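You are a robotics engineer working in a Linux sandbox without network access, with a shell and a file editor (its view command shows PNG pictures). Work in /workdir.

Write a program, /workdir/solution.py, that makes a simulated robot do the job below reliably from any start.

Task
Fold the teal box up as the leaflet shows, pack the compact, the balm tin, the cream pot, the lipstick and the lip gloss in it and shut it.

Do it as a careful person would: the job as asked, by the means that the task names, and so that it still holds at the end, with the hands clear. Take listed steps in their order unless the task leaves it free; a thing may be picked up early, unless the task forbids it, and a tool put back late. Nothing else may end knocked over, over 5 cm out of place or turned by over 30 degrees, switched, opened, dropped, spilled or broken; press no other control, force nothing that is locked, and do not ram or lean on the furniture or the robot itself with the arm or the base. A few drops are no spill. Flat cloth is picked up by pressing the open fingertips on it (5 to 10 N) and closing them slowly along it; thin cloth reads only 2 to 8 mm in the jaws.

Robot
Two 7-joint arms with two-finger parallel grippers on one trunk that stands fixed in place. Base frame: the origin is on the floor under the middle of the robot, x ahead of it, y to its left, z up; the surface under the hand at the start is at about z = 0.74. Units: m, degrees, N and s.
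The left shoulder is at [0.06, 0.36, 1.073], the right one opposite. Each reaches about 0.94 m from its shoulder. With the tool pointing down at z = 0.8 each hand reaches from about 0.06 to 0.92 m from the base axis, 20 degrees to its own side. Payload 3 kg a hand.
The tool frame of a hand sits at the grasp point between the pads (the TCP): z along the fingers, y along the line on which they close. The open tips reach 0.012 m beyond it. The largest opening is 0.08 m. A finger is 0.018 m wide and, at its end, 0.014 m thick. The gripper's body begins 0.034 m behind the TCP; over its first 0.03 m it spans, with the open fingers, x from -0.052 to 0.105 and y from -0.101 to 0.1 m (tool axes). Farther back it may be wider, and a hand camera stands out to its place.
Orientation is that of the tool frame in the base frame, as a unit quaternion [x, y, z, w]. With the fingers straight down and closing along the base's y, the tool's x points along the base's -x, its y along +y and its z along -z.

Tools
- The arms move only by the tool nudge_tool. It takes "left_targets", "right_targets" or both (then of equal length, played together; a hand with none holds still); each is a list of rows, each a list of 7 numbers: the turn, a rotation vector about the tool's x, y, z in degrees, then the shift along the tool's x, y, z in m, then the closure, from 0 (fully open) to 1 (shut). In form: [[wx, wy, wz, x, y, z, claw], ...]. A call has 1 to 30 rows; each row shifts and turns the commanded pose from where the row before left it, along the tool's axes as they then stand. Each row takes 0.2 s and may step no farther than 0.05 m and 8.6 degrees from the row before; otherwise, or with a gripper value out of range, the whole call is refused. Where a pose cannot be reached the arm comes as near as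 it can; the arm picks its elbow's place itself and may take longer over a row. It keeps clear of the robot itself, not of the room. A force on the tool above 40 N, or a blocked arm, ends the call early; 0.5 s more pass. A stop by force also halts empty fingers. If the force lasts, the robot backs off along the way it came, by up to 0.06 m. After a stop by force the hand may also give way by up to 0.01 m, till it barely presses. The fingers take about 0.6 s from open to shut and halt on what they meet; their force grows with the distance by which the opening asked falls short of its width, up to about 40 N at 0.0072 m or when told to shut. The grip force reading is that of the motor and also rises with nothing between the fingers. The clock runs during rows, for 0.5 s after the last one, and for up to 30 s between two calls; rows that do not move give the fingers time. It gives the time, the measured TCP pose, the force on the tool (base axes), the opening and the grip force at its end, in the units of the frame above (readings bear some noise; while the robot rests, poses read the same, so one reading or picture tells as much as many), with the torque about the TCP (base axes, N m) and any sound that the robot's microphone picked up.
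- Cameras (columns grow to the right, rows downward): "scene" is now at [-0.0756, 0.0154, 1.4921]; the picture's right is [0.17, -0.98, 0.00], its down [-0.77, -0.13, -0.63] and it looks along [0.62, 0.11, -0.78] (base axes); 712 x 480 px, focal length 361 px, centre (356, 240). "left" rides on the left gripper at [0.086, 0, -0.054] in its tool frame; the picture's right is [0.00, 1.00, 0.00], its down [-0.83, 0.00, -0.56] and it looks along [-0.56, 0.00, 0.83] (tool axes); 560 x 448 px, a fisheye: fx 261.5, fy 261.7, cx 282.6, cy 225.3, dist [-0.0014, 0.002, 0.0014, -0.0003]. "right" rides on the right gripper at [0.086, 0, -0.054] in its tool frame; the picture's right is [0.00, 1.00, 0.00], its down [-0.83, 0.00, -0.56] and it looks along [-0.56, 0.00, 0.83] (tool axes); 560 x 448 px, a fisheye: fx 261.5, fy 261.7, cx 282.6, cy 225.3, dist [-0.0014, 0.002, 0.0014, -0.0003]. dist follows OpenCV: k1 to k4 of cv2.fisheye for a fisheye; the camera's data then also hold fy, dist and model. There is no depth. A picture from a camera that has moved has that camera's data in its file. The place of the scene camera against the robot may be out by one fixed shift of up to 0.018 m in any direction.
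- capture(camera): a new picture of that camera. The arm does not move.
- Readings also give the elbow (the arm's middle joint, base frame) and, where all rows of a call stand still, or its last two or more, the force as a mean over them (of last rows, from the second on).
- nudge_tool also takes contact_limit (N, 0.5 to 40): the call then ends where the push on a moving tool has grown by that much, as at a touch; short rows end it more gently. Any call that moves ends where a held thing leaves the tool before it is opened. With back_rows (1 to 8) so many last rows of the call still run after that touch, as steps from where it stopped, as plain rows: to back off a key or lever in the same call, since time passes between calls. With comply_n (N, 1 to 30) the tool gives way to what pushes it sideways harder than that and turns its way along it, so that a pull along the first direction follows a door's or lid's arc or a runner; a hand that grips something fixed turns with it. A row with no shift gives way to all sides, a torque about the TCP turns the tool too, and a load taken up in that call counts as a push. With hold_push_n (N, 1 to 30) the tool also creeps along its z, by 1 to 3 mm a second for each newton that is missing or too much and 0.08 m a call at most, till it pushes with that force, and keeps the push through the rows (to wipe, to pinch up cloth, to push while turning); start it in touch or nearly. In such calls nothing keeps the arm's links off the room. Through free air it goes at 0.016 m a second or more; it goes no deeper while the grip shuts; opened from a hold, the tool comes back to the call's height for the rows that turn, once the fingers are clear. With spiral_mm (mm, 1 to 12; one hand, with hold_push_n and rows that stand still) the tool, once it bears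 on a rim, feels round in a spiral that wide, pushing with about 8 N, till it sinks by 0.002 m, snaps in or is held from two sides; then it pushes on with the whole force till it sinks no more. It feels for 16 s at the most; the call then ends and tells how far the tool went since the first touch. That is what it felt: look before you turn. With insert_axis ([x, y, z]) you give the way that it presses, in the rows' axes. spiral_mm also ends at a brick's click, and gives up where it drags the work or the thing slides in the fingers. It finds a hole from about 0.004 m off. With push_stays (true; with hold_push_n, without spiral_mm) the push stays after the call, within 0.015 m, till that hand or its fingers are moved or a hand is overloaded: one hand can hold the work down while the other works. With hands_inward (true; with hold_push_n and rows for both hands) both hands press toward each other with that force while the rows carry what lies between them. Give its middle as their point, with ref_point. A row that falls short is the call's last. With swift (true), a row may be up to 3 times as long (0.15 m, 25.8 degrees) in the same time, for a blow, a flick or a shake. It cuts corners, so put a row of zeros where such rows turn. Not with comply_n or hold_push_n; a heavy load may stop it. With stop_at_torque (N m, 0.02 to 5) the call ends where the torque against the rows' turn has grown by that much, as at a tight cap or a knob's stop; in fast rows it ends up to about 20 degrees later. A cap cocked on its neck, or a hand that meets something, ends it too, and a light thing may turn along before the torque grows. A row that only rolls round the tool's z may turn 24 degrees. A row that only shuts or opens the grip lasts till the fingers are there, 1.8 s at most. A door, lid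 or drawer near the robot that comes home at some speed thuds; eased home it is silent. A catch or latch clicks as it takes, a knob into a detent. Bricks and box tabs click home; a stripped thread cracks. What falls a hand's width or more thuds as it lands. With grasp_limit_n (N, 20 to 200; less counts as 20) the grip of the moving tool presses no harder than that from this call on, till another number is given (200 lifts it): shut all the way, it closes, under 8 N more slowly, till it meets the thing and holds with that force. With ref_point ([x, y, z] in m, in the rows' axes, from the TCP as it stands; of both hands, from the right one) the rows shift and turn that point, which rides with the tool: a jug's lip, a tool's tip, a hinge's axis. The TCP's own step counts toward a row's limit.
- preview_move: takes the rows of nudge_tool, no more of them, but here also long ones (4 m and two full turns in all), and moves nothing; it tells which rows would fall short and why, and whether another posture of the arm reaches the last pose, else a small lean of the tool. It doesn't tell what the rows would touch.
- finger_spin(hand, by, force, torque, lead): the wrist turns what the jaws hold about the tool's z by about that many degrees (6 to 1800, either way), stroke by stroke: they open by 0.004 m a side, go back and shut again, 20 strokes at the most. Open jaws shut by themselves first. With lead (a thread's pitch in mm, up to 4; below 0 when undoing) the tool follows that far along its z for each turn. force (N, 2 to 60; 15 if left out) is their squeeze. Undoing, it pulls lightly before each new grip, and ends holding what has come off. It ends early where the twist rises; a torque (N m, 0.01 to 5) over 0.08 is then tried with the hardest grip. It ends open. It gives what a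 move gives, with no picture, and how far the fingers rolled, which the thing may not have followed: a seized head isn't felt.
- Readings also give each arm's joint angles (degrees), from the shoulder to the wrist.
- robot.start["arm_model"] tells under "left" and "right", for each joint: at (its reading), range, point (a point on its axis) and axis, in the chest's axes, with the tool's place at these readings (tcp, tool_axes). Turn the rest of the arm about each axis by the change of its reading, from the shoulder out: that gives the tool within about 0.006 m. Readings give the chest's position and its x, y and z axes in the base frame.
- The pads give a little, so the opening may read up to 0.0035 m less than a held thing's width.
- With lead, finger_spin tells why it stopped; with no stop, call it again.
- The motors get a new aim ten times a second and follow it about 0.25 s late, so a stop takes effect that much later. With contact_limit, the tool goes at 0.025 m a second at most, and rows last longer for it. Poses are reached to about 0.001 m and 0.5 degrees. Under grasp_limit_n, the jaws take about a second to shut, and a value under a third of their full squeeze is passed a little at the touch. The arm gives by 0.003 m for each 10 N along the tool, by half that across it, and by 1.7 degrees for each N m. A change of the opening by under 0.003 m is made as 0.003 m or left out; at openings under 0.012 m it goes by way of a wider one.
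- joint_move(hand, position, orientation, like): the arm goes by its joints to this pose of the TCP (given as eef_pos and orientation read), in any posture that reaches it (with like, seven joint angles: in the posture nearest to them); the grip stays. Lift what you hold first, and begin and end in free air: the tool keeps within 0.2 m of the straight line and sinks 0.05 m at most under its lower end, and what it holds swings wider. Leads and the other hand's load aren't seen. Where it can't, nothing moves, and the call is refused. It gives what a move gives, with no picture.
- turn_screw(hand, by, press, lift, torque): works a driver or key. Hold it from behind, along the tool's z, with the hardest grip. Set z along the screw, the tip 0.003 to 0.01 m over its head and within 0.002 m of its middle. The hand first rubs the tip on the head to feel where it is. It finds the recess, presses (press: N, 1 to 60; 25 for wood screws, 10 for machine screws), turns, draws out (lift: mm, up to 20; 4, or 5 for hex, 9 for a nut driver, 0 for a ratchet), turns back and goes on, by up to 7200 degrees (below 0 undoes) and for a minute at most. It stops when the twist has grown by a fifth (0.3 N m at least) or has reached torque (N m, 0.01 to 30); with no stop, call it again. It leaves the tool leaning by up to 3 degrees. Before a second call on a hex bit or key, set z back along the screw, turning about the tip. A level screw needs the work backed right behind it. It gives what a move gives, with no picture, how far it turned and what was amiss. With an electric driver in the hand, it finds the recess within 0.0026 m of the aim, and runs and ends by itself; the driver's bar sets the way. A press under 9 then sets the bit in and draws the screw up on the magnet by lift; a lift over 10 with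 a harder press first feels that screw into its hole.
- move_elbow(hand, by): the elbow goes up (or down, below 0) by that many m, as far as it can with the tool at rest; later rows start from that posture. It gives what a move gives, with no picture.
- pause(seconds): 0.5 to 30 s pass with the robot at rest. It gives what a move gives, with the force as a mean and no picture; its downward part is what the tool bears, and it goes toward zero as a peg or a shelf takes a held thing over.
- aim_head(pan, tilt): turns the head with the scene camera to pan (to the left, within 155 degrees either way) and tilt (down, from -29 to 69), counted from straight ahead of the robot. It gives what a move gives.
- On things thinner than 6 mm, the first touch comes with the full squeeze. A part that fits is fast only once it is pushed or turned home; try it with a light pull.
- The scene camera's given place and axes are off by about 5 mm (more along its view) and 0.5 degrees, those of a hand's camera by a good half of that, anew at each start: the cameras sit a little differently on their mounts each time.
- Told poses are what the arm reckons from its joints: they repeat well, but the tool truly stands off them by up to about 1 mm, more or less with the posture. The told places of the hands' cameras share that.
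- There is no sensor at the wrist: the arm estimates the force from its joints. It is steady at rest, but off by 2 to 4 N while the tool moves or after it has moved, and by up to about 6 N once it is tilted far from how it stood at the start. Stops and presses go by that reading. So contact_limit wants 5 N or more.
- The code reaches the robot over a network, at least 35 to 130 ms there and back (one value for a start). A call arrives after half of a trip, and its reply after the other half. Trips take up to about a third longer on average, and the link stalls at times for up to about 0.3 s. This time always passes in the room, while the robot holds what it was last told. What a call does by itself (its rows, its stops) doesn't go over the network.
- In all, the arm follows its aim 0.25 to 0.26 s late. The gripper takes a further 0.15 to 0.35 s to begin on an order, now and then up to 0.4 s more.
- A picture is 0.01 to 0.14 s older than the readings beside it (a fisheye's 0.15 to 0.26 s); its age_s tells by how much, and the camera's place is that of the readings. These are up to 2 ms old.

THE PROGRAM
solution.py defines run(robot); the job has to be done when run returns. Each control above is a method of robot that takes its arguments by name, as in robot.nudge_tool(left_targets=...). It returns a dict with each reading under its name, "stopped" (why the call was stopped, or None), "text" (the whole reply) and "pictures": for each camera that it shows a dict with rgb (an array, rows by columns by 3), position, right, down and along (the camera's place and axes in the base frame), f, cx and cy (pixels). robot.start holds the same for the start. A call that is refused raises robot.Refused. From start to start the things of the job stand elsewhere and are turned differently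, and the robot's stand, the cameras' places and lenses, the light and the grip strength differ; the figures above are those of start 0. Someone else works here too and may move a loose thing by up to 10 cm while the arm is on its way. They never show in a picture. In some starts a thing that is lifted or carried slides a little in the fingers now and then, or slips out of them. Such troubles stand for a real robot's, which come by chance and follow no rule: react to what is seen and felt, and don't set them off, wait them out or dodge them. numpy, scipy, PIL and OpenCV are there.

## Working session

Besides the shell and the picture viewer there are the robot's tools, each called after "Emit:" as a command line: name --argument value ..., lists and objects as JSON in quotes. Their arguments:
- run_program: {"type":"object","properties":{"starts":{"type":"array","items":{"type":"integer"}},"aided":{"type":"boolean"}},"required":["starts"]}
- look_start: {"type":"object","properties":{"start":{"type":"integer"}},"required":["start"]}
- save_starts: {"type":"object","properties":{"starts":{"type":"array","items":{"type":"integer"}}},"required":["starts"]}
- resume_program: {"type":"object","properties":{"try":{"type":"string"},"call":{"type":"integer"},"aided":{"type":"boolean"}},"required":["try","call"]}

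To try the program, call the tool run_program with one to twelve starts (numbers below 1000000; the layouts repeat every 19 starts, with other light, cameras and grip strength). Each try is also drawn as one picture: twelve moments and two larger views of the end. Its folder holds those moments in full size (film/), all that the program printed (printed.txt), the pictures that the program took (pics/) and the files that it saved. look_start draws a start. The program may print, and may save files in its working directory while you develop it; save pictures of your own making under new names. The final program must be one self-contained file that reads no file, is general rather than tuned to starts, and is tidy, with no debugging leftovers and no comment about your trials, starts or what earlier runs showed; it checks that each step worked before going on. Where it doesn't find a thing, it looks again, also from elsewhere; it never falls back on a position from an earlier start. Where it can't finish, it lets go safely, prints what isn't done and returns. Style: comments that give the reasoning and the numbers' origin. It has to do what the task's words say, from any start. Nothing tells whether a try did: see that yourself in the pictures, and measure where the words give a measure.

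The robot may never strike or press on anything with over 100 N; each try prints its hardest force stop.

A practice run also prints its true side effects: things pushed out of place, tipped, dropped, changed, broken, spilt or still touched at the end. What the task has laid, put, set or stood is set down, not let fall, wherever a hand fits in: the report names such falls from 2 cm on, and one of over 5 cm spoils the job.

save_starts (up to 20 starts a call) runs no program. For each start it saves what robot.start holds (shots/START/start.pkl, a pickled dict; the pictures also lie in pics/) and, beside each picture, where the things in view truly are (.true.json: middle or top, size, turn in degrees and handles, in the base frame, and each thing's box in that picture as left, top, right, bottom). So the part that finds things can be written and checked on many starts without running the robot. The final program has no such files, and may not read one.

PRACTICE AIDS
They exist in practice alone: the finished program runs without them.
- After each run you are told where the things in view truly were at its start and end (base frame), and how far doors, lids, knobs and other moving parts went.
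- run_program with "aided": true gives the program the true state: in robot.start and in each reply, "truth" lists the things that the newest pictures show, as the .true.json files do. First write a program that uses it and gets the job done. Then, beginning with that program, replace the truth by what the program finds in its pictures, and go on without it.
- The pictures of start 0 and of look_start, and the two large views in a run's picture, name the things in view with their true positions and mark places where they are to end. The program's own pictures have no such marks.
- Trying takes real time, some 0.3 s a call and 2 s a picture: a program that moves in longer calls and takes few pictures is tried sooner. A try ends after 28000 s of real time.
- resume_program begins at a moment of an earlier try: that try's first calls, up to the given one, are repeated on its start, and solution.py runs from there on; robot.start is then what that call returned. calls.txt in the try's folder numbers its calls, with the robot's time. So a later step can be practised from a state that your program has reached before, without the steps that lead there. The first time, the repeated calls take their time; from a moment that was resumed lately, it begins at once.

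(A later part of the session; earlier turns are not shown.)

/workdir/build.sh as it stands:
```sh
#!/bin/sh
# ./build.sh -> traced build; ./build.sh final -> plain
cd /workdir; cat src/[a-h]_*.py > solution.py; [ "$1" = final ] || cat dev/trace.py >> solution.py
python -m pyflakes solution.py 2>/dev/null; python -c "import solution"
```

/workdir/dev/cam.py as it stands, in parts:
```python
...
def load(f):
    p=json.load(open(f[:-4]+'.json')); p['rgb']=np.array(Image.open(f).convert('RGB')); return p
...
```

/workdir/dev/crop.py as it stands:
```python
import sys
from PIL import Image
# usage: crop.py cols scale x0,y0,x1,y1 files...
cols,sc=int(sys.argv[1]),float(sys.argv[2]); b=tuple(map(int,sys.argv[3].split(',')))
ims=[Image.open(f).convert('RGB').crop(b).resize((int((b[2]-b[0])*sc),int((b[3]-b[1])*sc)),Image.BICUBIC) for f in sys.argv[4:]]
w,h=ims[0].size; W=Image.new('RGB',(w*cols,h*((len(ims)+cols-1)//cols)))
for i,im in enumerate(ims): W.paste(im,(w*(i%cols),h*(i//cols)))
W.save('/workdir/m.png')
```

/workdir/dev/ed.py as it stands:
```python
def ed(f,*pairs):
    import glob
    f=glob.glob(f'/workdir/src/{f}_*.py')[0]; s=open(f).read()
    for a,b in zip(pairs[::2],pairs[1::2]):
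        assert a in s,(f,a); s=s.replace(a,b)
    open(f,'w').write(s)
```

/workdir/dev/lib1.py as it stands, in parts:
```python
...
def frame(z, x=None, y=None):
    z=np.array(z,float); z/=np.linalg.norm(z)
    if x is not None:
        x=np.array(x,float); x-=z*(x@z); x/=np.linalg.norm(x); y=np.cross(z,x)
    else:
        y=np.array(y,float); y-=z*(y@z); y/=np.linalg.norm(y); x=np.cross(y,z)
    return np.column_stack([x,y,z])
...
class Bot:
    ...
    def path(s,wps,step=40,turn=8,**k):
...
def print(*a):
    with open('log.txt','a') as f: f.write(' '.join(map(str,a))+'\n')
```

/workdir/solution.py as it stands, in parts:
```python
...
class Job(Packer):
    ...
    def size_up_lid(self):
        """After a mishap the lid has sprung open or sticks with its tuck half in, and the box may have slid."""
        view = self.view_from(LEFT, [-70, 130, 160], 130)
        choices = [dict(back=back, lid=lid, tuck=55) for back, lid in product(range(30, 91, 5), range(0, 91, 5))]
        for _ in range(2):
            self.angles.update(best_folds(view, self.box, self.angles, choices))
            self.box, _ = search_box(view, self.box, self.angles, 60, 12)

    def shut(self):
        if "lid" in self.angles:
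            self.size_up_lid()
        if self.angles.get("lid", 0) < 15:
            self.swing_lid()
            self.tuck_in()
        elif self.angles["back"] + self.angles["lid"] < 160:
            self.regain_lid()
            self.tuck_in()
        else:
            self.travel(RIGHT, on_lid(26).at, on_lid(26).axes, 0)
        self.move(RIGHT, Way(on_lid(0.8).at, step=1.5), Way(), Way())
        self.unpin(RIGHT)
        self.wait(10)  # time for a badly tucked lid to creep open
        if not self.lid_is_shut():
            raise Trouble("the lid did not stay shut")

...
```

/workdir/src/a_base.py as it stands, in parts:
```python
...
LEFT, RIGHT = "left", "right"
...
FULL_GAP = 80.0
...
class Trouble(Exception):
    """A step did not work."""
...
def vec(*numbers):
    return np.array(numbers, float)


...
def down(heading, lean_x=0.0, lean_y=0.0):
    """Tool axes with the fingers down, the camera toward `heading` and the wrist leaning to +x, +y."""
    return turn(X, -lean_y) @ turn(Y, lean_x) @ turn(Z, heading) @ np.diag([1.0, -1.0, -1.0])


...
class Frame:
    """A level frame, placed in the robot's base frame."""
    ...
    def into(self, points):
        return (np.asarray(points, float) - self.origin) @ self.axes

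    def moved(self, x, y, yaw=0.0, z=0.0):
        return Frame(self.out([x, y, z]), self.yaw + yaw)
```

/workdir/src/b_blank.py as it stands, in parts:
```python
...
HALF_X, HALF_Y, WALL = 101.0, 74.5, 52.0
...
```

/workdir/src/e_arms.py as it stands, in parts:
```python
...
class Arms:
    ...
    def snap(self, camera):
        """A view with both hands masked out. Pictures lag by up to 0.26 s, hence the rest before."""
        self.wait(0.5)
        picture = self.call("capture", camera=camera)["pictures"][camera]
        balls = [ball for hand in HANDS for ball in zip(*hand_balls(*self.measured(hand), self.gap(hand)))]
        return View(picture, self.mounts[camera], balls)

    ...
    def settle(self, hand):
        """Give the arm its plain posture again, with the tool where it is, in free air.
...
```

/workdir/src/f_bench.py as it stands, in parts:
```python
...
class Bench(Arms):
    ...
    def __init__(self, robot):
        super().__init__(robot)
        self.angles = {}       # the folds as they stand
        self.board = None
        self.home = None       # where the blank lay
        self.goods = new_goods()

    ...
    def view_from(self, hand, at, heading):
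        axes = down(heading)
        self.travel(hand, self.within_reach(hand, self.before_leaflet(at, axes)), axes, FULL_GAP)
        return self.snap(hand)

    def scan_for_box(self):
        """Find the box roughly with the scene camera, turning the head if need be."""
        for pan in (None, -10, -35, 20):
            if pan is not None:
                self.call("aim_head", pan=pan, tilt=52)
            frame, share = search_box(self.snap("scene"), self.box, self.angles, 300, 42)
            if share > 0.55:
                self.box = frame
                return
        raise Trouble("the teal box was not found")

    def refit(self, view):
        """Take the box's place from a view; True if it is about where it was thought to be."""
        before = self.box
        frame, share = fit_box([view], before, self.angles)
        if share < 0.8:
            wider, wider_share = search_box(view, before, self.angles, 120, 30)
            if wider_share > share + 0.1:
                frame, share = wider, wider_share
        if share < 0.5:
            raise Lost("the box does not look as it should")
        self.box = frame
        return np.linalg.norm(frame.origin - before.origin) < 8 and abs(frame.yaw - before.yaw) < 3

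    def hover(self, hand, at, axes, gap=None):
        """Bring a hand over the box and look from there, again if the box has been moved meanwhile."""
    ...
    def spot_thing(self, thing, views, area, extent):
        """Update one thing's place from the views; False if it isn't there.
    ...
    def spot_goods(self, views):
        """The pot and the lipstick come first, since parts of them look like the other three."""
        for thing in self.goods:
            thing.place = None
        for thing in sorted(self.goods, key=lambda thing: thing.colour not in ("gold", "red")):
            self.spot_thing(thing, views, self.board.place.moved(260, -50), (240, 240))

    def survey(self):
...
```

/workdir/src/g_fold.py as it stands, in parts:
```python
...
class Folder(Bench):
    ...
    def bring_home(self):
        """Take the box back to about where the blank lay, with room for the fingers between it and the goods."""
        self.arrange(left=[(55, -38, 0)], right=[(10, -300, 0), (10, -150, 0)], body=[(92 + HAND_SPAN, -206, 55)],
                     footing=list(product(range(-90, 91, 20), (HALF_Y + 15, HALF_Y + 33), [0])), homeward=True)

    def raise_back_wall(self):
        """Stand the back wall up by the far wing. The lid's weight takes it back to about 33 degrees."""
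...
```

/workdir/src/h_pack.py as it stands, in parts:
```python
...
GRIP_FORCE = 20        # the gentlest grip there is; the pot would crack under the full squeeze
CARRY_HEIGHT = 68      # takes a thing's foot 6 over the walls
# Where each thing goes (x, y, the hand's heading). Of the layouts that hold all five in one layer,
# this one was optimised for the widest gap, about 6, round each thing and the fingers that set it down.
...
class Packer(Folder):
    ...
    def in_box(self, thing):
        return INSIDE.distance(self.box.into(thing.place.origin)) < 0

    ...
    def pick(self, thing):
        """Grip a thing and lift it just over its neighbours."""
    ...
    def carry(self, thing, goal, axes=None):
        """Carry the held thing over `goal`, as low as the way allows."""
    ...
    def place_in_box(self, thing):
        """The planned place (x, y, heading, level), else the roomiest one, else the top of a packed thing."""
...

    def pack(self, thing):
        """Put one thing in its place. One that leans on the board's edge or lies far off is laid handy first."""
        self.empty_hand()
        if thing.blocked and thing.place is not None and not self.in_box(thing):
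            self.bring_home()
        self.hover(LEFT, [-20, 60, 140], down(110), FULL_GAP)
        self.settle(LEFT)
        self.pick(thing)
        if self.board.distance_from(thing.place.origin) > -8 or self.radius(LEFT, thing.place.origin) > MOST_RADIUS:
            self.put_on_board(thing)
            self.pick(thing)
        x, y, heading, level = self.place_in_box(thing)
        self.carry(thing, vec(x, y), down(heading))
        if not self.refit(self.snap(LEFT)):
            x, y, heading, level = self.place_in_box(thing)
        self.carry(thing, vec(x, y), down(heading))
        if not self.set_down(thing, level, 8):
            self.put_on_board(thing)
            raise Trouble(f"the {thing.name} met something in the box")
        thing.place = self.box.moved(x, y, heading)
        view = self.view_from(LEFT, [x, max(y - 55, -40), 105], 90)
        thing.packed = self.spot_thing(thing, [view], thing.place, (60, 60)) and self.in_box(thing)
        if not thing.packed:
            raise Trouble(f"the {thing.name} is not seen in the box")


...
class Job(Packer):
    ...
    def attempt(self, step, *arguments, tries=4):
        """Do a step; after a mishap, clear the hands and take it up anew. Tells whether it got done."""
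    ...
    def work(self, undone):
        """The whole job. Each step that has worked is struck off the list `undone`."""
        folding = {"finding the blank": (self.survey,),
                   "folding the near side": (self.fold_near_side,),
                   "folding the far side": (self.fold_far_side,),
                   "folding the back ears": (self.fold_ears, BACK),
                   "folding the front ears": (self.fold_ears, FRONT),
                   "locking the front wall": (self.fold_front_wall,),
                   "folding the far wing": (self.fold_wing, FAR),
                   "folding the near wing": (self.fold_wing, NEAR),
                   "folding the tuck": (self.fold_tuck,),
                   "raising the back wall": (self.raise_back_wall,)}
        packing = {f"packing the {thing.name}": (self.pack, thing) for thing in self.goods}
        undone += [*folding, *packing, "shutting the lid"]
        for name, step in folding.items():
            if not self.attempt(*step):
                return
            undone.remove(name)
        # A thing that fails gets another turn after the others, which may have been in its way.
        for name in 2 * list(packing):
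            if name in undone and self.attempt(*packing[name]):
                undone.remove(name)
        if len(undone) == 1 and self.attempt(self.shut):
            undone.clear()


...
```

View /workdir/m.png

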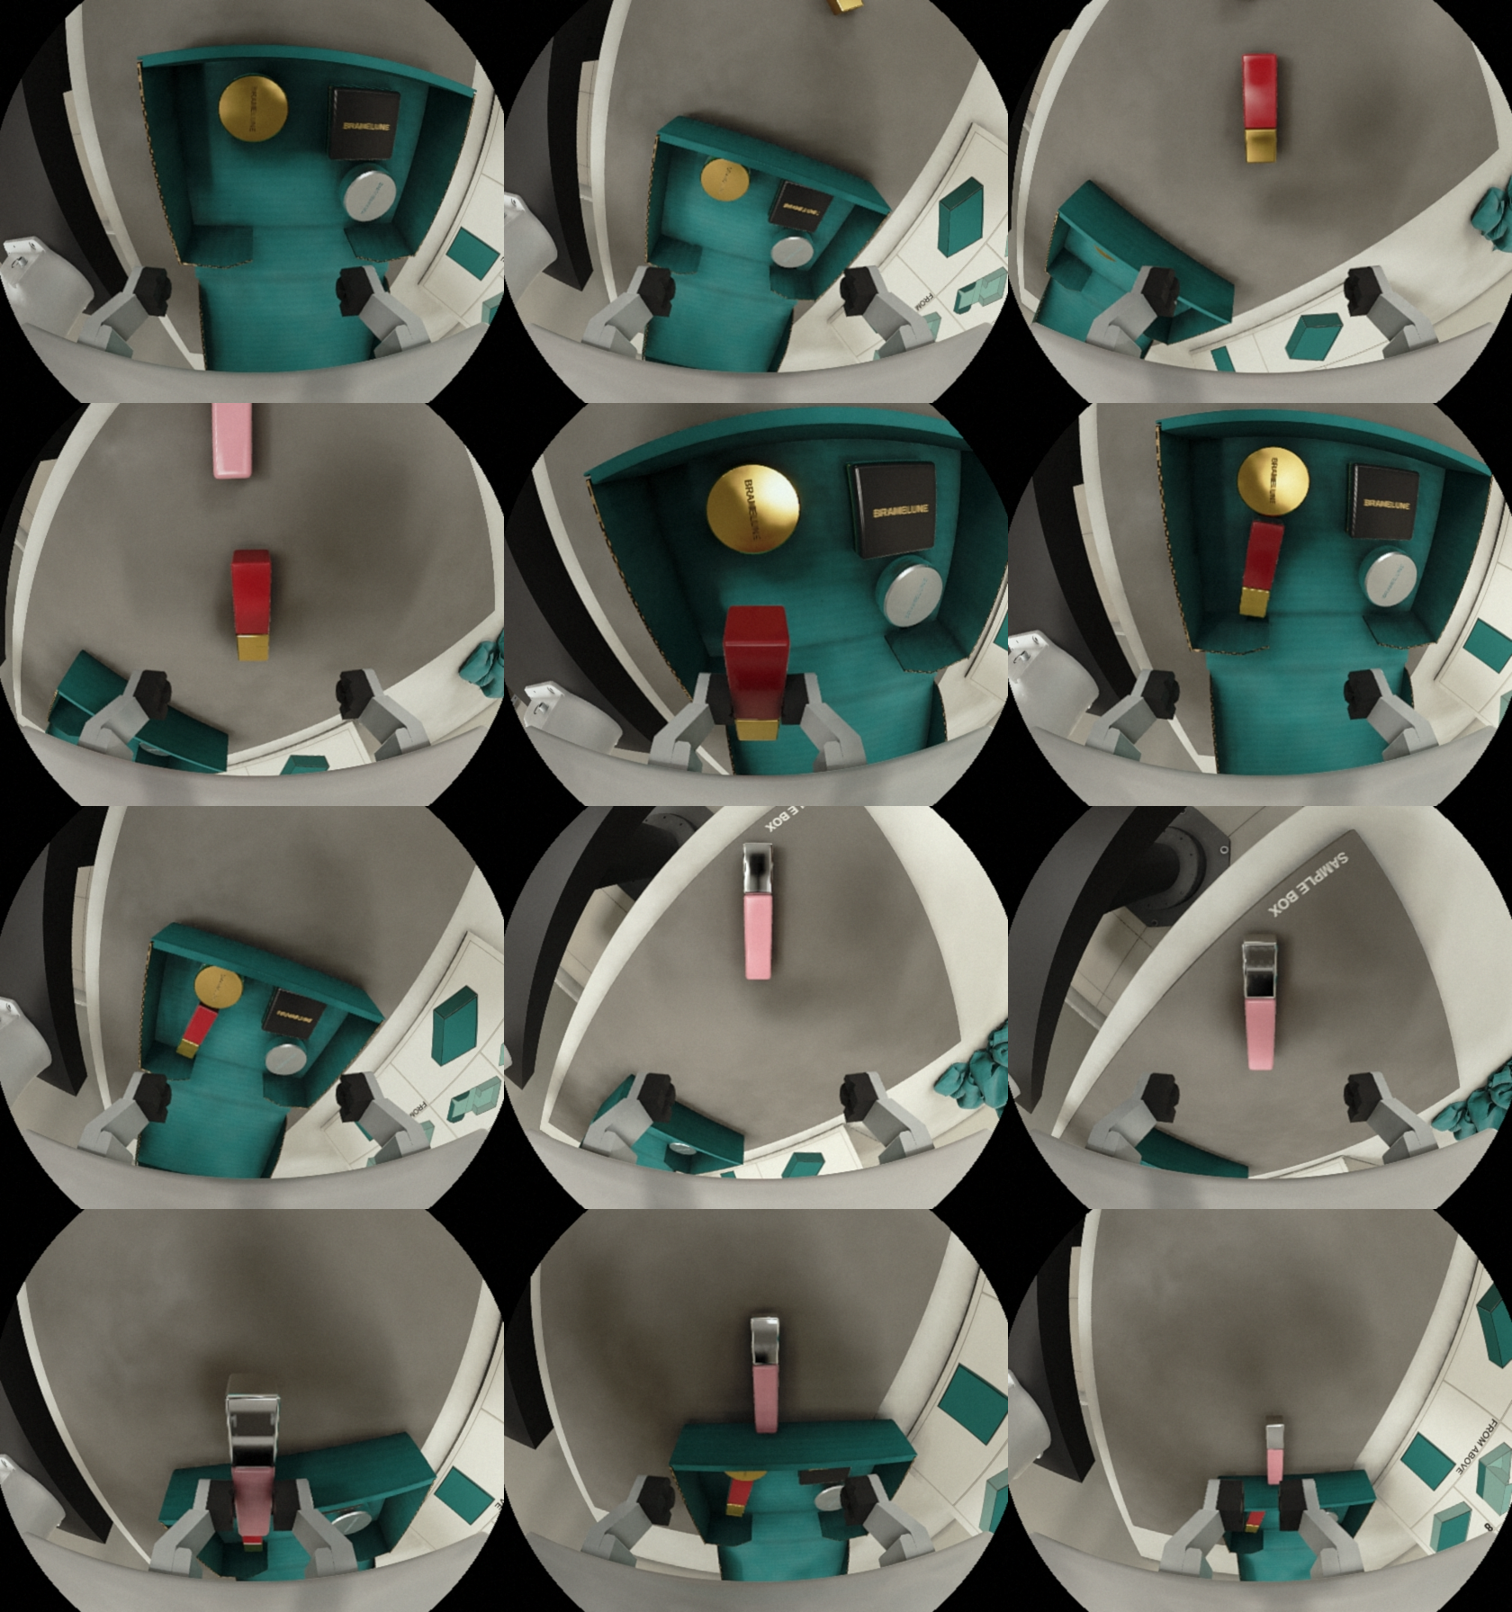

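```bash
cd /workdir && python - <<'E'
import glob,json,os
out=[]
for s in range(95,105):
    fs=sorted(glob.glob(f'runs/056_start{s}/pics/*_left.json'))
    L=[(f,json.load(open(f))) for f in fs]
    # held pictures: camera z lowest over the box
    c=[(f,d) for f,d in L[-14:]]
    print(s,[(os.path.basename(f)[:3],round(d['position'][2],3)) for f,d in c])
E
grep -h "Mishap" runs/056_*/printed.txt | sort | uniq -c; grep -h "left the tool" runs/0{42,44,54}_*/log.txt | grep '!' | cut -c1-200
```

```text
95 [('409', 0.882), ('416', 0.881), ('424', 0.919), ('427', 0.954), ('431', 0.919), ('434', 0.881), ('441', 0.881), ('449', 0.919), ('452', 0.954), ('456', 0.918), ('459', 0.881), ('466', 0.882), ('474', 0.919), ('477', 0.954)]
96 [('476', 0.919), ('479', 0.882), ('486', 0.882), ('493', 0.918), ('497', 0.953), ('501', 0.919), ('504', 0.881), ('518', 0.954), ('522', 0.918), ('525', 0.919), ('529', 0.881), ('536', 0.881), ('543', 0.919), ('546', 0.954)]
97 [('451', 0.919), ('454', 0.954), ('459', 0.92), ('462', 0.881), ('469', 0.882), ('476', 0.919), ('479', 0.954), ('483', 0.919), ('487', 0.878), ('498', 0.919), ('501', 0.881), ('509', 0.883), ('516', 0.919), ('519', 0.954)]
98 [('470', 0.881), ('477', 0.881), ('484', 0.919), ('487', 0.954), ('491', 0.919), ('494', 0.882), ('502', 0.882), ('509', 0.919), ('512', 0.954), ('516', 0.919), ('519', 0.881), ('527', 0.881), ('534', 0.919), ('537', 0.953)]
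99 [('442', 0.881), ('449', 0.881), ('456', 0.918), ('460', 0.953), ('464', 0.918), ('467', 0.881), ('474', 0.881), ('481', 0.919), ('485', 0.954), ('489', 0.918), ('492', 0.881), ('499', 0.881), ('506', 0.918), ('510', 0.954)]
100 [('442', 0.919), ('445', 0.954), ('449', 0.919), ('452', 0.875), ('464', 0.919), ('467', 0.882), ('474', 0.881), ('482', 0.919), ('485', 0.954), ('489', 0.919), ('492', 0.881), ('499', 0.882), ('507', 0.918), ('510', 0.953)]
101 [('443', 0.918), ('446', 0.953), ('450', 0.918), ('453', 0.881), ('460', 0.881), ('468', 0.918), ('471', 0.954), ('475', 0.918), ('478', 0.881), ('481', 0.918), ('484', 0.881), ('491', 0.881), ('499', 0.918), ('502', 0.953)]
102 [('448', 0.881), ('455', 0.881), ('463', 0.919), ('466', 0.954), ('470', 0.919), ('473', 0.881), ('480', 0.882), ('488', 0.919), ('491', 0.954), ('495', 0.919), ('498', 0.881), ('505', 0.881), ('513', 0.918), ('516', 0.955)]
103 [('522', 0.881), ('529', 0.881), ('537', 0.919), ('540', 0.954), ('544', 0.919), ('547', 0.882), ('554', 0.881), ('562', 0.919), ('565', 0.953), ('569', 0.918), ('572', 0.882), ('579', 0.882), ('586', 0.919), ('589', 0.954)]
104 [('462', 0.882), ('469', 0.882), ('476', 0.919), ('480', 0.954), ('484', 0.919), ('487', 0.882), ('494', 0.882), ('501', 0.919), ('504', 0.954), ('509', 0.919), ('512', 0.881), ('519', 0.882), ('526', 0.919), ('529', 0.954)]
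      4 Mishap: a pose was out of reach.
      1 Mishap: stopped in row 1 (right hand): the force on the tool passed its limit at 40 N (the readings are from after the stop); the commanded pose is now the measured one.
      1 Mishap: stopped in row 3 (left hand): the force on the tool passed its limit at 40 N (the readings are from after the stop); the commanded pose is now the measured one.
      1 Mishap: stopped in row 4 (right hand): the force on the tool passed its limit at 41 N (the readings are from after the stop); the commanded pose is now the measured one.
      1 Mishap: stopped in row 7 (left hand): the held thing left the tool; the commanded pose is now the measured one.
      1 Mishap: the jaws did not close on the compact.
      2 Mishap: the panel tuck did not come up.
   ! 180 stopped in row 4 (left hand): the held thing left the tool [-24.4,67.2,12.0] [100.9,-41.5,28.2]
   ! 183 stopped in row 4 (left hand): the held thing left the tool [-23.6,72.9,12.2] [101.7,-41.6,28.3]
   ! 181 stopped in row 4 (left hand): the held thing left the tool [-23.9,68.1,12.6] [100.7,-41.2,27.6]
   ! 183 stopped in row 4 (left hand): the held thing left the tool [-24.5,71.3,11.1] [101.2,-41.6,27.7]
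   ! 182 stopped in row 4 (left hand): the held thing left the tool [-24.3,67.7,12.4] [102.4,-38.2,27.6]
   ! 184 stopped in row 4 (left hand): the held thing left the tool [-24.3,70.0,11.9] [103.2,-39.2,27.9]
   ! 314 stopped in row 11 (left hand): the held thing left the tool [30.9,129.9,58.4] [50.5,-329.9,190.0]
   ! 478 stopped in row 6 (left hand): the held thing left the tool [-92.9,260.7,39.6] [49.6,-329.8,190.4]
   ! 182 stopped in row 4 (left hand): the held thing left the tool [-24.0,73.2,12.4] [103.2,-36.8,27.7]
   ! 189 stopped in row 4 (left hand): the held thing left the tool [-24.2,70.3,12.1] [100.6,-39.9,28.0]
   ! 191 stopped in row 4 (left hand): the held thing left the tool [-23.9,73.1,12.3] [101.0,-39.9,28.2]
   ! 198 stopped in row 4 (left hand): the held thing left the tool [-24.0,68.1,12.2] [100.4,-35.6,28.3]
   ! 181 stopped in row 4 (left hand): the held thing left the tool [-24.3,67.3,12.3] [101.0,-40.8,28.0]
   ! 184 stopped in row 3 (left hand): the held thing left the tool [-24.3,73.1,12.3] [100.7,-40.4,27.9]
   ! 196 stopped in row 4 (left hand): the held thing left the tool [-24.3,68.1,12.9] [101.8,-41.1,28.2]
   ! 198 stopped in row 4 (left hand): the held thing left the tool [-23.6,69.1,11.9] [101.9,-40.8,28.2]
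   ! 200 stopped in row 4 (left hand): the held thing left the tool [-23.9,72.8,12.2] [101.7,-40.3,28.3]
   ! 180 stopped in row 4 (left hand): the held thing left the tool [-24.4,68.2,12.3] [101.5,-42.8,27.4]
   ! 183 stopped in row 4 (left hand): the held thing left the tool [-23.9,72.3,12.4] [101.7,-42.8,27.4]
   ! 180 stopped in row 4 (left hand): the held thing left the tool [-24.0,68.9,12.8] [101.0,-44.1,28.2]
   ! 183 stopped in row 4 (left hand): the held thing left the tool [-24.4,72.2,11.6] [100.7,-44.0,28.3]
   ! 182 stopped in row 4 (left hand): the held thing left the tool [-24.2,73.1,11.8] [104.1,-39.5,27.7]
   ! 181 stopped in row 4 (left hand): the held thing left the tool [-24.1,70.2,11.3] [100.8,-41.3,27.6]
   ! 183 stopped in row 4 (left hand): the held thing left the tool [-24.0,72.9,11.8] [100.4,-41.5,27.8]
   ! 200 stopped in row 4 (left hand): the held thing left the tool [-24.2,73.0,12.5] [101.4,-35.2,28.2]
   ! 182 stopped in row 3 (left hand): the held thing left the tool [-23.5,72.3,12.5] [101.4,-40.1,27.6]
   ! 181 stopped in row 4 (left hand): the held thing left the tool [-24.2,68.4,12.5] [102.0,-40.0,27.7]
   ! 183 stopped in row 3 (left hand): the held thing left the tool [-24.5,71.0,12.0] [102.3,-41.0,27.7]
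   ! 191 stopped in row 3 (left hand): the held thing left the tool [-24.1,72.5,12.8] [101.7,-38.4,28.4]
   ! 383 stopped in row 6 (left hand): the held thing left the tool [192.8,256.2,33.5] [43.9,-331.7,189.9]
   ! 442 stopped in row 9 (left hand): the held thing left the tool [-46.9,182.7,39.9] [50.1,-330.0,189.5]
   ! 197 stopped in row 3 (left hand): the held thing left the tool [-24.5,68.5,12.4] [102.9,-40.0,28.1]
   ! 200 stopped in row 4 (left hand): the held thing left the tool [-24.1,73.0,11.7] [102.9,-39.5,28.1]
   ! 182 stopped in row 3 (left hand): the held thing left the tool [-24.9,71.2,12.2] [102.2,-38.2,28.4]
   ! 183 stopped in row 4 (left hand): the held thing left the tool [-24.4,72.5,12.7] [101.9,-41.1,27.8]
   ! 199 stopped in row 4 (left hand): the held thing left the tool [-24.1,72.8,12.5] [99.6,-40.3,27.5]
   ! 190 stopped in row 3 (left hand): the held thing left the tool [-23.6,70.2,12.2] [102.3,-40.6,28.0]
   ! 191 stopped in row 1 (left hand): the held thing left the tool [-23.9,70.2,12.1] [102.3,-40.7,27.9]
   ! 189 stopped in row 4 (left hand): the held thing left the tool [-24.3,68.9,12.5] [101.0,-41.3,27.8]
   ! 191 stopped in row 3 (left hand): the held thing left the tool [-24.7,70.0,11.5] [101.2,-41.4,27.9]
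   ! 193 stopped in row 4 (left hand): the held thing left the tool [-24.0,72.9,11.4] [101.4,-41.5,27.9]
   ! 191 stopped in row 4 (left hand): the held thing left the tool [-24.2,73.1,12.0] [101.3,-38.3,28.3]
   ! 392 stopped in row 9 (left hand): the held thing left the tool [-38.9,95.9,68.2] [38.5,-331.0,189.7]
```

```bash
cd /workdir; R=runs/056_start; python dev/crop.py 5 1.4 190,140,380,400 ${R}95/pics/466_left.png ${R}96/pics/536_left.png ${R}97/pics/509_left.png ${R}98/pics/527_left.png ${R}99/pics/499_left.png ${R}100/pics/499_left.png ${R}101/pics/491_left.png ${R}102/pics/505_left.png ${R}103/pics/579_left.png ${R}104/pics/519_left.png
```

```text
(no output)
```

View /workdir/m.png

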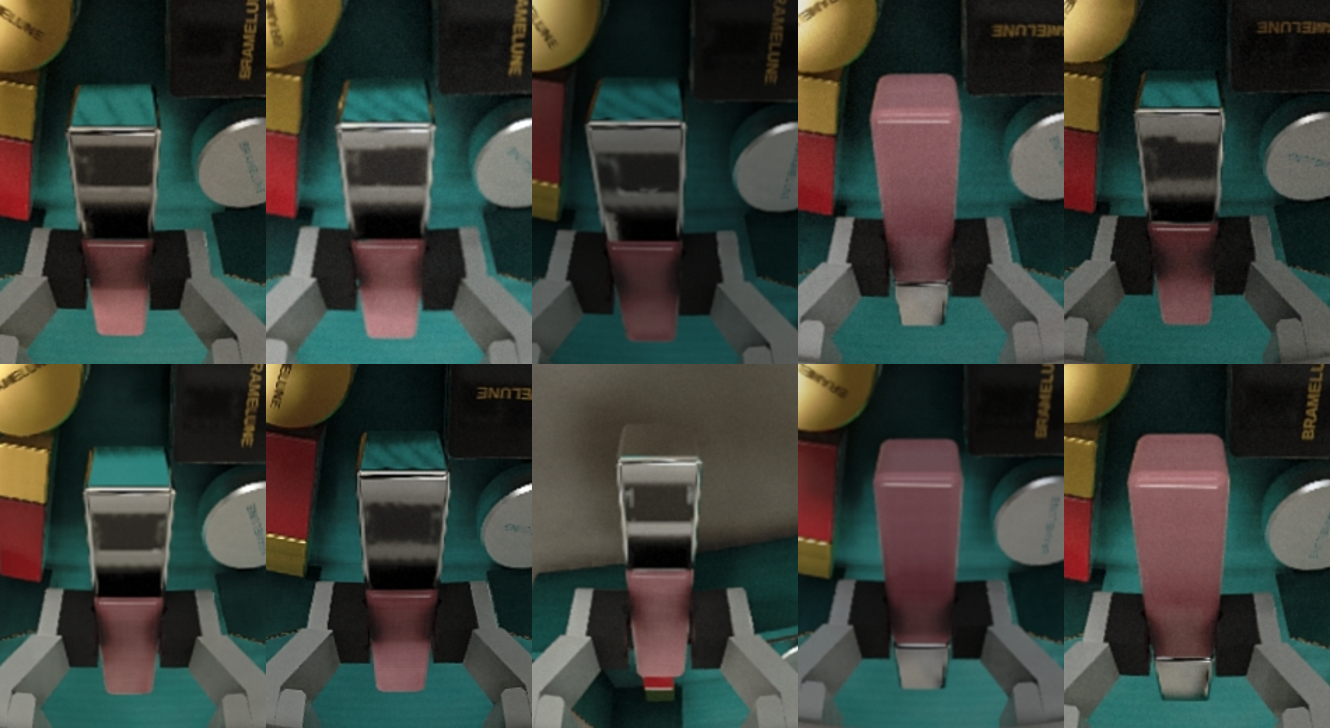

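```bash
cd /workdir && ls runs/056_start103/pics/*_right.png | tr '\n' ' ' | sed 's#runs/056_start103/pics/##g'; echo; for d in runs/0{42,44,54}_*; do echo -n "$(basename $d): "; grep -h "angle" $d/log.txt | grep -v "lid\|back" | awk '{printf "%s%s ", substr($3,1,5), $NF}' | sed "s/('//g"; echo; done
```

```text
000_right.png 043_right.png 047_right.png 051_right.png 054_right.png 058_right.png 084_right.png 106_right.png 114_right.png 164_right.png 205_right.png 246_right.png 253_right.png 281_right.png 288_right.png 296_right.png 314_right.png 322_right.png 329_right.png 336_right.png 344_right.png 357_right.png 365_right.png 372_right.png 380_right.png 387_right.png 399_right.png 407_right.png 445_right.png 613_right.png 
042_start0: sid3 sid36 sid92 sid3 sid36 sid94 front3 front27 win3 win36 win104 win0 win0 win3 
042_start12: sid3 sid36 sid92 sid3 sid36 sid94 front3 front27 win3 win36 win104 win3 win39 win106 tuck3 tuck36 tuck52 
042_start13: sid3 sid36 sid92 sid3 sid36 sid94 front3 front27 win3 win36 win106 win0 win36 win106 tuck0 tuck36 tuck52 
042_start17: sid3 sid36 sid90 sid3 sid36 sid94 front0 front27 win3 win36 win104 win3 win39 win106 tuck3 tuck36 tuck52 
042_start2: sid3 sid36 sid92 sid3 sid36 sid96 front0 front27 win0 win36 win106 win3 win3 win36 win106 tuck0 tuck36 tuck52 
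042_start5: sid3 sid36 sid92 sid3 sid36 sid96 front3 front27 
042_start6: sid3 sid36 sid90 sid3 sid39 sid92 front3 front27 win3 win36 win104 win0 win36 win106 tuck0 tuck36 tuck54 
042_start7: sid3 sid39 sid92 sid3 sid36 sid94 front0 front27 win3 win36 win104 win0 win3 win36 win104 tuck0 tuck39 tuck52 
044_start0: sid3 sid36 sid90 sid3 sid36 sid94 front3 front27 win3 win36 win104 win0 win36 win104 tuck3 tuck36 tuck54 
044_start16: sid3 sid39 sid92 sid3 sid39 sid94 front3 front27 win3 win39 win104 win3 win39 win104 tuck3 tuck0 tuck39 tuck50 
044_start17: sid3 sid36 sid90 sid3 sid36 sid92 front0 front27 win3 win36 win104 win3 win39 win106 tuck3 tuck36 tuck54 
044_start18: sid3 sid36 sid92 sid3 sid39 sid94 front3 front24 win3 win36 win106 win3 win39 win106 tuck3 tuck39 tuck50 
044_start5: sid3 sid36 sid90 sid3 sid36 sid96 front3 front27 win0 win36 win104 win0 win3 win39 win106 tuck3 tuck39 tuck50 
044_start6: sid3 sid36 sid92 sid3 sid39 sid94 front3 front27 win3 win36 win104 win0 win36 win104 tuck3 tuck0 tuck39 tuck54 
054_start1: sid3 sid36 sid90 sid3 sid36 sid94 front0 front27 win0 win39 win104 win3 win39 win104 tuck3 tuck36 tuck54 
054_start10: sid3 sid36 sid92 sid3 sid36 sid94 front0 front27 win0 win36 win104 win3 win36 win106 tuck0 tuck39 tuck54 
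054_start11: sid3 sid36 sid92 sid3 sid36 sid94 front3 front24 win0 win36 win104 win3 win39 win104 tuck3 tuck39 tuck52 
054_start14: sid0 sid36 sid92 sid3 sid36 sid94 front0 front27 win0 win36 win104 win3 win36 win104 tuck3 tuck39 tuck56 
054_start15: sid3 sid36 sid90 sid3 sid36 sid92 front3 front27 win0 win36 win104 win3 win36 win104 tuck3 tuck39 tuck54 
054_start3: sid3 sid39 sid92 sid3 sid36 sid94 front3 front27 win0 win36 win104 win3 win36 win104 tuck0 tuck36 tuck52 
054_start4: sid3 sid36 sid92 sid3 sid36 sid96 front3 front24 win3 win36 win106 win3 win39 win106 tuck3 tuck36 tuck52 
054_start8: sid3 sid36 sid92 sid3 sid36 sid92 front3 front27 win0 win36 win104 win3 win36 win104 tuck3 tuck39 tuck52 
054_start9: sid3 sid36 sid92 sid3 sid36 sid94 front3 front27 win0 win36 win104 win0 win36 win104 tuck3 tuck39 tuck54 
```

```bash
cd /workdir; python dev/crop.py 3 0.8 0,0,560,448 runs/056_start103/pics/{314,329,344,357,387,407}_right.png; grep -h -B14 "angle tuck 0" runs/044_start16/log.txt | tail -16 | cut -c1-150;  grep -h -A10 "angle tuck 0" runs/044_start16/log.txt | cut -c1-150
```

```text
    ~ 254 l [-30.3,-140.3,119.6] 0.0 [-1,0,1] q 32 58 25 
  256 fit q0.96 d[-0.1,-0.4],0.0 err[0.8,1.6],-0.0 pin
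    ~ 257 l [-29.8,-140.5,5.0] 0.0 [-4,4,13] q 34 72 23 
    ~ 258 l [-29.7,-140.6,5.0] 0.0 [-5,4,14] q 34 72 23 
  258 bear l True 5.0 -2.0 14.4
    ~ 259 r [19.7,-331.9,70.8] 0.0 [1,0,1] q 1 28 -11 
  261 fit q0.98 d[0.6,-2.2],-0.1 err[1.4,-0.7],-0.1 lift_edge
  261 angle tuck 3
    ~ 262 r [20.1,-331.2,32.7] 0.0 [0,0,1] q 0 33 -10 
    ~ 263 r [19.8,-332.2,5.2] 0.0 [1,-1,0] q 0 37 -9 
    ~ 264 r [19.8,-330.2,0.3] 0.0 [1,-1,3] q 0 37 -9 
  264 bear r True 0.3 -1.5 2.9
    ~ 265 r [19.7,-325.6,0.4] 0.0 [1,-6,1] q 0 37 -9 
    ~ 266 r [19.9,-333.2,40.5] 0.0 [0,0,-1] q 0 32 -10 
  268 angle tuck 0
  268 angle tuck 0
  268 fit q1.00 d[0.3,-0.2],0.1 err[1.7,-0.8],-0.1 fold_tuck
    ~ 269 r [20.0,-331.2,32.2] 0.0 [1,1,0] q 0 33 -10 
    ~ 270 r [20.4,-332.0,5.0] 0.0 [0,0,1] q 0 37 -9 
    ~ 271 r [19.5,-329.9,0.3] 0.0 [-1,0,3] q 0 37 -9 
  271 bear r True 0.3 -1.5 2.9
    ~ 272 r [20.0,-325.1,0.5] 0.0 [-1,-8,1] q 0 37 -9 
    ~ 273 r [19.5,-333.5,41.1] 0.0 [1,-1,-2] q 0 32 -10 lf=35
  275 angle tuck 39
    ~ 276 r [-0.1,-283.0,34.2] 0.0 [1,-2,-2] q -28 32 20 lf=81
    ~ 277 r [-0.6,-270.4,33.5] 0.0 [1,-2,-1] q -27 32 20 lf=102
```

View /workdir/m.png

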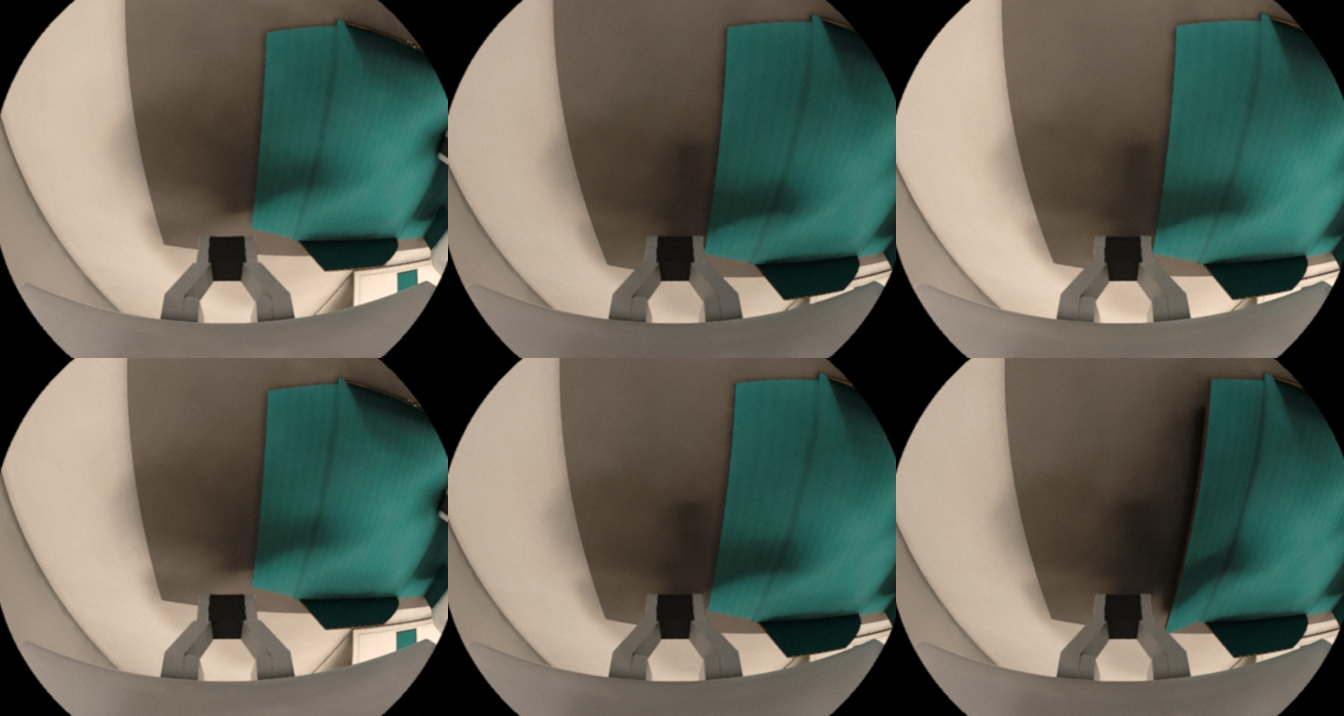

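```bash
cd /workdir && cat dev/ed.py && python - <<'E'
exec(open('dev/ed.py').read())
ed('f','''    def refit(self, view):
''','''    def box_is_at(self, frame):
        """Note a new place of the box; what is packed has gone along with it."""
        for thing in self.goods:
            if thing.packed:
                thing.place = frame.moved(*self.box.into(thing.place.origin)[:2], thing.place.yaw - self.box.yaw)
        self.box = frame

    def refit(self, view):
''',
'''            if share > 0.55:
                self.box = frame
                return
''','''            if share > 0.55:
                return self.box_is_at(frame)
''',
'''        self.box = frame
        return np.linalg.norm(frame.origin - before.origin) < 8 and abs(frame.yaw - before.yaw) < 3
''','''        self.box_is_at(frame)
        return frame.is_near(before, 8, 3)
''',
'''        for thing in self.goods:
            if thing.packed:
                thing.place = goal.moved(*self.box.into(thing.place.origin)[:2], thing.place.yaw - self.box.yaw)
        self.box = goal
''','''        self.box_is_at(goal)
''',
'''        self.home = None       # where the blank lay
''','''        self.home = None       # where the box belongs: at first, where the blank lay
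''')
ed('a','''        return Frame(self.out([x, y, z]), self.yaw + yaw)
''','''        return Frame(self.out([x, y, z]), self.yaw + yaw)

    def is_near(self, other, distance, angle):
        return np.linalg.norm(self.origin - other.origin) < distance and abs(self.yaw - other.yaw) < angle
''')
ed('g','''(HALF_Y + 15, HALF_Y + 33), [0])), homeward=True)
''','''(HALF_Y + 15, HALF_Y + 33), [0])), homeward=True)
        self.home = self.box
''')
ed('h','''CARRY_HEIGHT = 68      # takes a thing's foot 6 over the walls
''','''CARRY_HEIGHT = 82      # clears the walls even with a thing that has slid down to the fingers' very ends
''',
'''    def pack(self, thing):
''','''    def face_box(self):
        """Look at the box from its left, and fetch it back if it has been pushed off."""
        for _ in range(5):
            if self.refit(self.view_from(LEFT, [-20, 60, 140], 110)):
                if self.box.is_near(self.home, 20, 5):
                    return self.settle(LEFT)
                self.bring_home()
        raise Trouble("the box does not keep still")

    def is_packed(self, thing):
        """Look from above whether a thing lies in the box, with the places of both from the same view."""
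        x, y, _ = self.box.into(thing.place.origin)
        view = self.view_from(LEFT, [x, max(y - 55, -40), 105], 90)
        self.refit(view)
        thing.packed = self.spot_thing(thing, [view], thing.place, (60, 60)) and self.in_box(thing)
        return thing.packed

    def pack(self, thing):
''',
'''        self.hover(LEFT, [-20, 60, 140], down(110), FULL_GAP)
        self.settle(LEFT)
        self.pick(thing)
''','''        self.face_box()
        self.pick(thing)
''',
'''        x, y, heading, level = self.place_in_box(thing)
        self.carry(thing, vec(x, y), down(heading))
        if not self.refit(self.snap(LEFT)):
            x, y, heading, level = self.place_in_box(thing)
        self.carry(thing, vec(x, y), down(heading))
''','''        x, y, heading, level = self.place_in_box(thing)
        self.carry(thing, vec(x, y), down(heading))
        if not self.refit(self.snap(LEFT)):
            raise Trouble(f"the box has moved while the {thing.name} was on its way")
        self.carry(thing, vec(x, y), down(heading))
''',
'''        view = self.view_from(LEFT, [x, max(y - 55, -40), 105], 90)
        thing.packed = self.spot_thing(thing, [view], thing.place, (60, 60)) and self.in_box(thing)
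        if not thing.packed:
            raise Trouble(f"the {thing.name} is not seen in the box")
''','''        if not self.is_packed(thing):
            raise Trouble(f"the {thing.name} is not seen in the box")

    def check_contents(self):
        """A last look at each thing before the lid hides them; one that is gone is packed anew."""
        for thing in self.goods:
            if not (thing.packed and self.is_packed(thing)):
                self.pack(thing)
        self.face_box()
''',
'''        if len(undone) == 1 and self.attempt(self.shut):
''','''        if len(undone) == 1 and self.attempt(self.check_contents) and self.attempt(self.shut):
''')
E
./build.sh
```

```text
def ed(f,*pairs):
    import glob
    f=glob.glob(f'/workdir/src/{f}_*.py')[0]; s=open(f).read()
    for a,b in zip(pairs[::2],pairs[1::2]):
        assert a in s,(f,a); s=s.replace(a,b)
    open(f,'w').write(s)
```

```bash
cd /workdir && python - <<'E'
exec(open('dev/ed.py').read())
ed('h','''                self.pack(thing)
        self.face_box()
''','''                self.pack(thing)
''','''            self.size_up_lid()
        if self''','''            self.size_up_lid()
        else:
            self.face_box()
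        if self''')
E
./build.sh; grep -n "face_box\|check_contents" solution.py
```

```text
1323:    def face_box(self):
1345:        self.face_box()
1362:    def check_contents(self):
1459:            self.face_box()
1516:        if len(undone) == 1 and self.attempt(self.check_contents) and self.attempt(self.shut):
```

Emit:
run_program --starts '[102,103]' --aided true

```text
start 102: the program ran to its end; ended at 998 s after 517 calls; force stops 0; side effects: none; picture: runs/057_start102/film.png
truly, at the start (base frame, m): teal box middle [0.438, -0.144, 0.749], turned 180.0 degrees; compact middle [0.555, 0.26, 0.757], turned 81.0 degrees; teal box inside top [0.438, -0.145, 0.75], turned 180.0 degrees; balm tin middle [0.426, 0.213, 0.757], turned 107.0 degrees; cream pot middle [0.592, 0.106, 0.76], turned -16.0 degrees; lipstick middle [0.411, 0.092, 0.758], turned 139.0 degrees; lip gloss middle [0.31, 0.171, 0.757], turned 138.0 degrees; flat box leaflet middle [0.749, -0.144, 0.873], turned -87.0 degrees; teal box left side middle [0.565, -0.144, 0.749], turned to 0.0 degrees (shut 90.0, open 0.0); teal box left back ear middle [0.565, -0.244, 0.749], turned to 0.0 degrees (shut 90.0, open 0.0); teal box left front ear middle [0.565, -0.042, 0.749], turned to -0.0 degrees (shut 90.0, open 0.0); kit board middle [0.43, -0.155, 0.744], turned -90.0 degrees; teal box front wall middle [0.438, -0.043, 0.749], turned to -0.0 degrees (shut 90.0, open 0.0); teal box back wall middle [0.438, -0.245, 0.749], turned to -0.0 degrees (shut 90.0, open 0.0); teal box left lid wing middle [0.556, -0.345, 0.749], turned to 0.0 degrees (shut 90.0, open 0.0); teal box wall top middle [0.438, -0.015, 0.749], turned to -0.0 degrees (shut 90.0, open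 0.0)
truly, at the end (base frame, m): teal box middle [0.443, -0.146, 0.749], turned -179.0 degrees; compact middle [0.479, -0.115, 0.759], turned 5.0 degrees; teal box inside top [0.443, -0.147, 0.75], turned -179.0 degrees; balm tin middle [0.498, -0.176, 0.759], turned 72.0 degrees; cream pot middle [0.4, -0.11, 0.762], turned -92.0 degrees; lipstick middle [0.391, -0.172, 0.76], turned 81.0 degrees; lip gloss middle [0.44, -0.161, 0.759], turned 93.0 degrees; teal box wall top middle [0.442, -0.074, 0.801], turned to 88.1 degrees (shut 90.0, open 0.0); teal box front wall middle [0.442, -0.071, 0.775], turned to 89.5 degrees (shut 90.0, open 0.0); teal box lid flap middle [0.442, -0.08, 0.78], turned to 87.8 degrees (shut 90.0, open 0.0); teal box inner wall middle [0.442, -0.076, 0.776], turned to 91.1 degrees (shut 90.0, open 0.0); teal box lid middle [0.443, -0.152, 0.801], turned to 92.0 degrees (shut 90.0, open 0.0); teal box left back ear middle [0.518, -0.218, 0.775], turned to 89.5 degrees (shut 90.0, open 0.0); teal box back wall middle [0.444, -0.222, 0.775], turned to 87.7 degrees (shut 90.0, open 0.0); teal box right lid wing middle [0.35, -0.149, 0.782], turned to 101.6 degrees (shut 90.0, open 0.0); teal box right side middle [0.342, -0.148, 0.775], turned to 89.4 degrees (shut 90.0, open 0.0)
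truly, parts that move: teal box left side turns from 90 (shut) to 0 (open) degrees: 0 at the start, 0 to 147.7 on the way, 89.1 at the end; teal box left back ear turns from 90 (shut) to 0 (open) degrees: 0 at the start, -24.4 to 142.3 on the way, 89.5 at the end; teal box left front ear turns from 90 (shut) to 0 (open) degrees: -0 at the start, -24.5 to 142.1 on the way, 89.6 at the end; teal box front wall turns from 90 (shut) to 0 (open) degrees: -0 at the start, -0 to 90.5 on the way, 89.5 at the end; teal box back wall turns from 90 (shut) to 0 (open) degrees: -0 at the start, -1.3 to 90.5 on the way, 87.7 at the end; teal box left lid wing turns from 90 (shut) to 0 (open) degrees: 0 at the start, 0 to 171.6 on the way, 100.9 at the end; teal box wall top turns from 90 (shut) to 0 (open) degrees: -0 at the start, -0.1 to 102.4 on the way, 88.1 at the end; teal box lid flap turns from 90 (shut) to 0 (open) degrees: 0 at the start, 0 to 102.2 on the way, 87.8 at the end
The box is folded, packed and shut.

start 103: the program ran to its end; ended at 996 s after 525 calls; force stops 0; side effects: none; picture: runs/057_start103/film.png
truly, at the start (base frame, m): teal box middle [0.488, -0.094, 0.749], turned 180.0 degrees; compact middle [0.451, 0.294, 0.757], turned -150.0 degrees; teal box inside top [0.488, -0.095, 0.75], turned 180.0 degrees; balm tin middle [0.592, 0.193, 0.757], turned 131.0 degrees; cream pot middle [0.704, 0.191, 0.752], turned -139.0 degrees; lipstick middle [0.478, 0.139, 0.758], turned 148.0 degrees; lip gloss middle [0.34, 0.106, 0.757], turned -112.0 degrees; kit board middle [0.48, -0.105, 0.744], turned -90.0 degrees; teal box back wall middle [0.488, -0.195, 0.749], turned to -0.0 degrees (shut 90.0, open 0.0); teal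 box left side middle [0.615, -0.094, 0.749], turned to 0.0 degrees (shut 90.0, open 0.0); teal box front wall middle [0.488, 0.007, 0.749], turned to -0.0 degrees (shut 90.0, open 0.0); teal box left back ear middle [0.615, -0.194, 0.749], turned to 0.0 degrees (shut 90.0, open 0.0); teal box wall top middle [0.488, 0.035, 0.749], turned to -0.0 degrees (shut 90.0, open 0.0); teal box left front ear middle [0.615, 0.008, 0.749], turned to -0.0 degrees (shut 90.0, open 0.0); teal box right side middle [0.361, -0.094, 0.749], turned to 0.0 degrees (shut 90.0, open 0.0); teal box inner wall middle [0.488, 0.063, 0.749], turned to -0.0 degrees (shut 90.0, open 0.0)
truly, at the end (base frame, m): teal box middle [0.494, -0.095, 0.749], turned -179.0 degrees; compact middle [0.529, -0.064, 0.759], turned -176.0 degrees; teal box inside top [0.494, -0.097, 0.75], turned -179.0 degrees; balm tin middle [0.548, -0.124, 0.759], turned 96.0 degrees; cream pot middle [0.452, -0.059, 0.762], turned 148.0 degrees; lipstick middle [0.442, -0.121, 0.76], turned 81.0 degrees; lip gloss middle [0.49, -0.11, 0.759], turned -87.0 degrees; teal box wall top middle [0.493, -0.023, 0.801], turned to 88.0 degrees (shut 90.0, open 0.0); teal box front wall middle [0.493, -0.021, 0.775], turned to 89.5 degrees (shut 90.0, open 0.0); teal box lid flap middle [0.493, -0.029, 0.78], turned to 88.5 degrees (shut 90.0, open 0.0); teal box lid middle [0.494, -0.101, 0.801], turned to 91.4 degrees (shut 90.0, open 0.0); teal box left back ear middle [0.569, -0.167, 0.775], turned to 89.5 degrees (shut 90.0, open 0.0); teal box back wall middle [0.495, -0.171, 0.775], turned to 88.2 degrees (shut 90.0, open 0.0); teal box right lid wing middle [0.4, -0.098, 0.782], turned to 101.3 degrees (shut 90.0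, open 0.0); teal box right side middle [0.393, -0.097, 0.775], turned to 89.4 degrees (shut 90.0, open 0.0); teal box right back ear middle [0.422, -0.169, 0.775], turned to 89.5 degrees (shut 90.0, open 0.0)
truly, parts that move: teal box back wall turns from 90 (shut) to 0 (open) degrees: -0 at the start, -0.9 to 90.5 on the way, 88.2 at the end; teal box left side turns from 90 (shut) to 0 (open) degrees: 0 at the start, 0 to 148.9 on the way, 89.1 at the end; teal box front wall turns from 90 (shut) to 0 (open) degrees: -0 at the start, -0 to 90.5 on the way, 89.5 at the end; teal box left back ear turns from 90 (shut) to 0 (open) degrees: 0 at the start, -27.6 to 142.2 on the way, 89.5 at the end; teal box wall top turns from 90 (shut) to 0 (open) degrees: -0 at the start, -0.1 to 101.9 on the way, 88 at the end; teal box left front ear turns from 90 (shut) to 0 (open) degrees: -0 at the start, -27.7 to 142.1 on the way, 89.6 at the end; teal box right side turns from 90 (shut) to 0 (open) degrees: 0 at the start, 0 to 148.1 on the way, 89.4 at the end; teal box inner wall turns from 90 (shut) to 0 (open) degrees: -0 at the start, -0 to 104.2 on the way, 91.2 at the end
Mishap: stopped in row 5 (left hand): the held thing left the tool; the commanded pose is now the measured one.
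Mishap: the compact slipped out of the fingers.
The box is folded, packed and shut.
```

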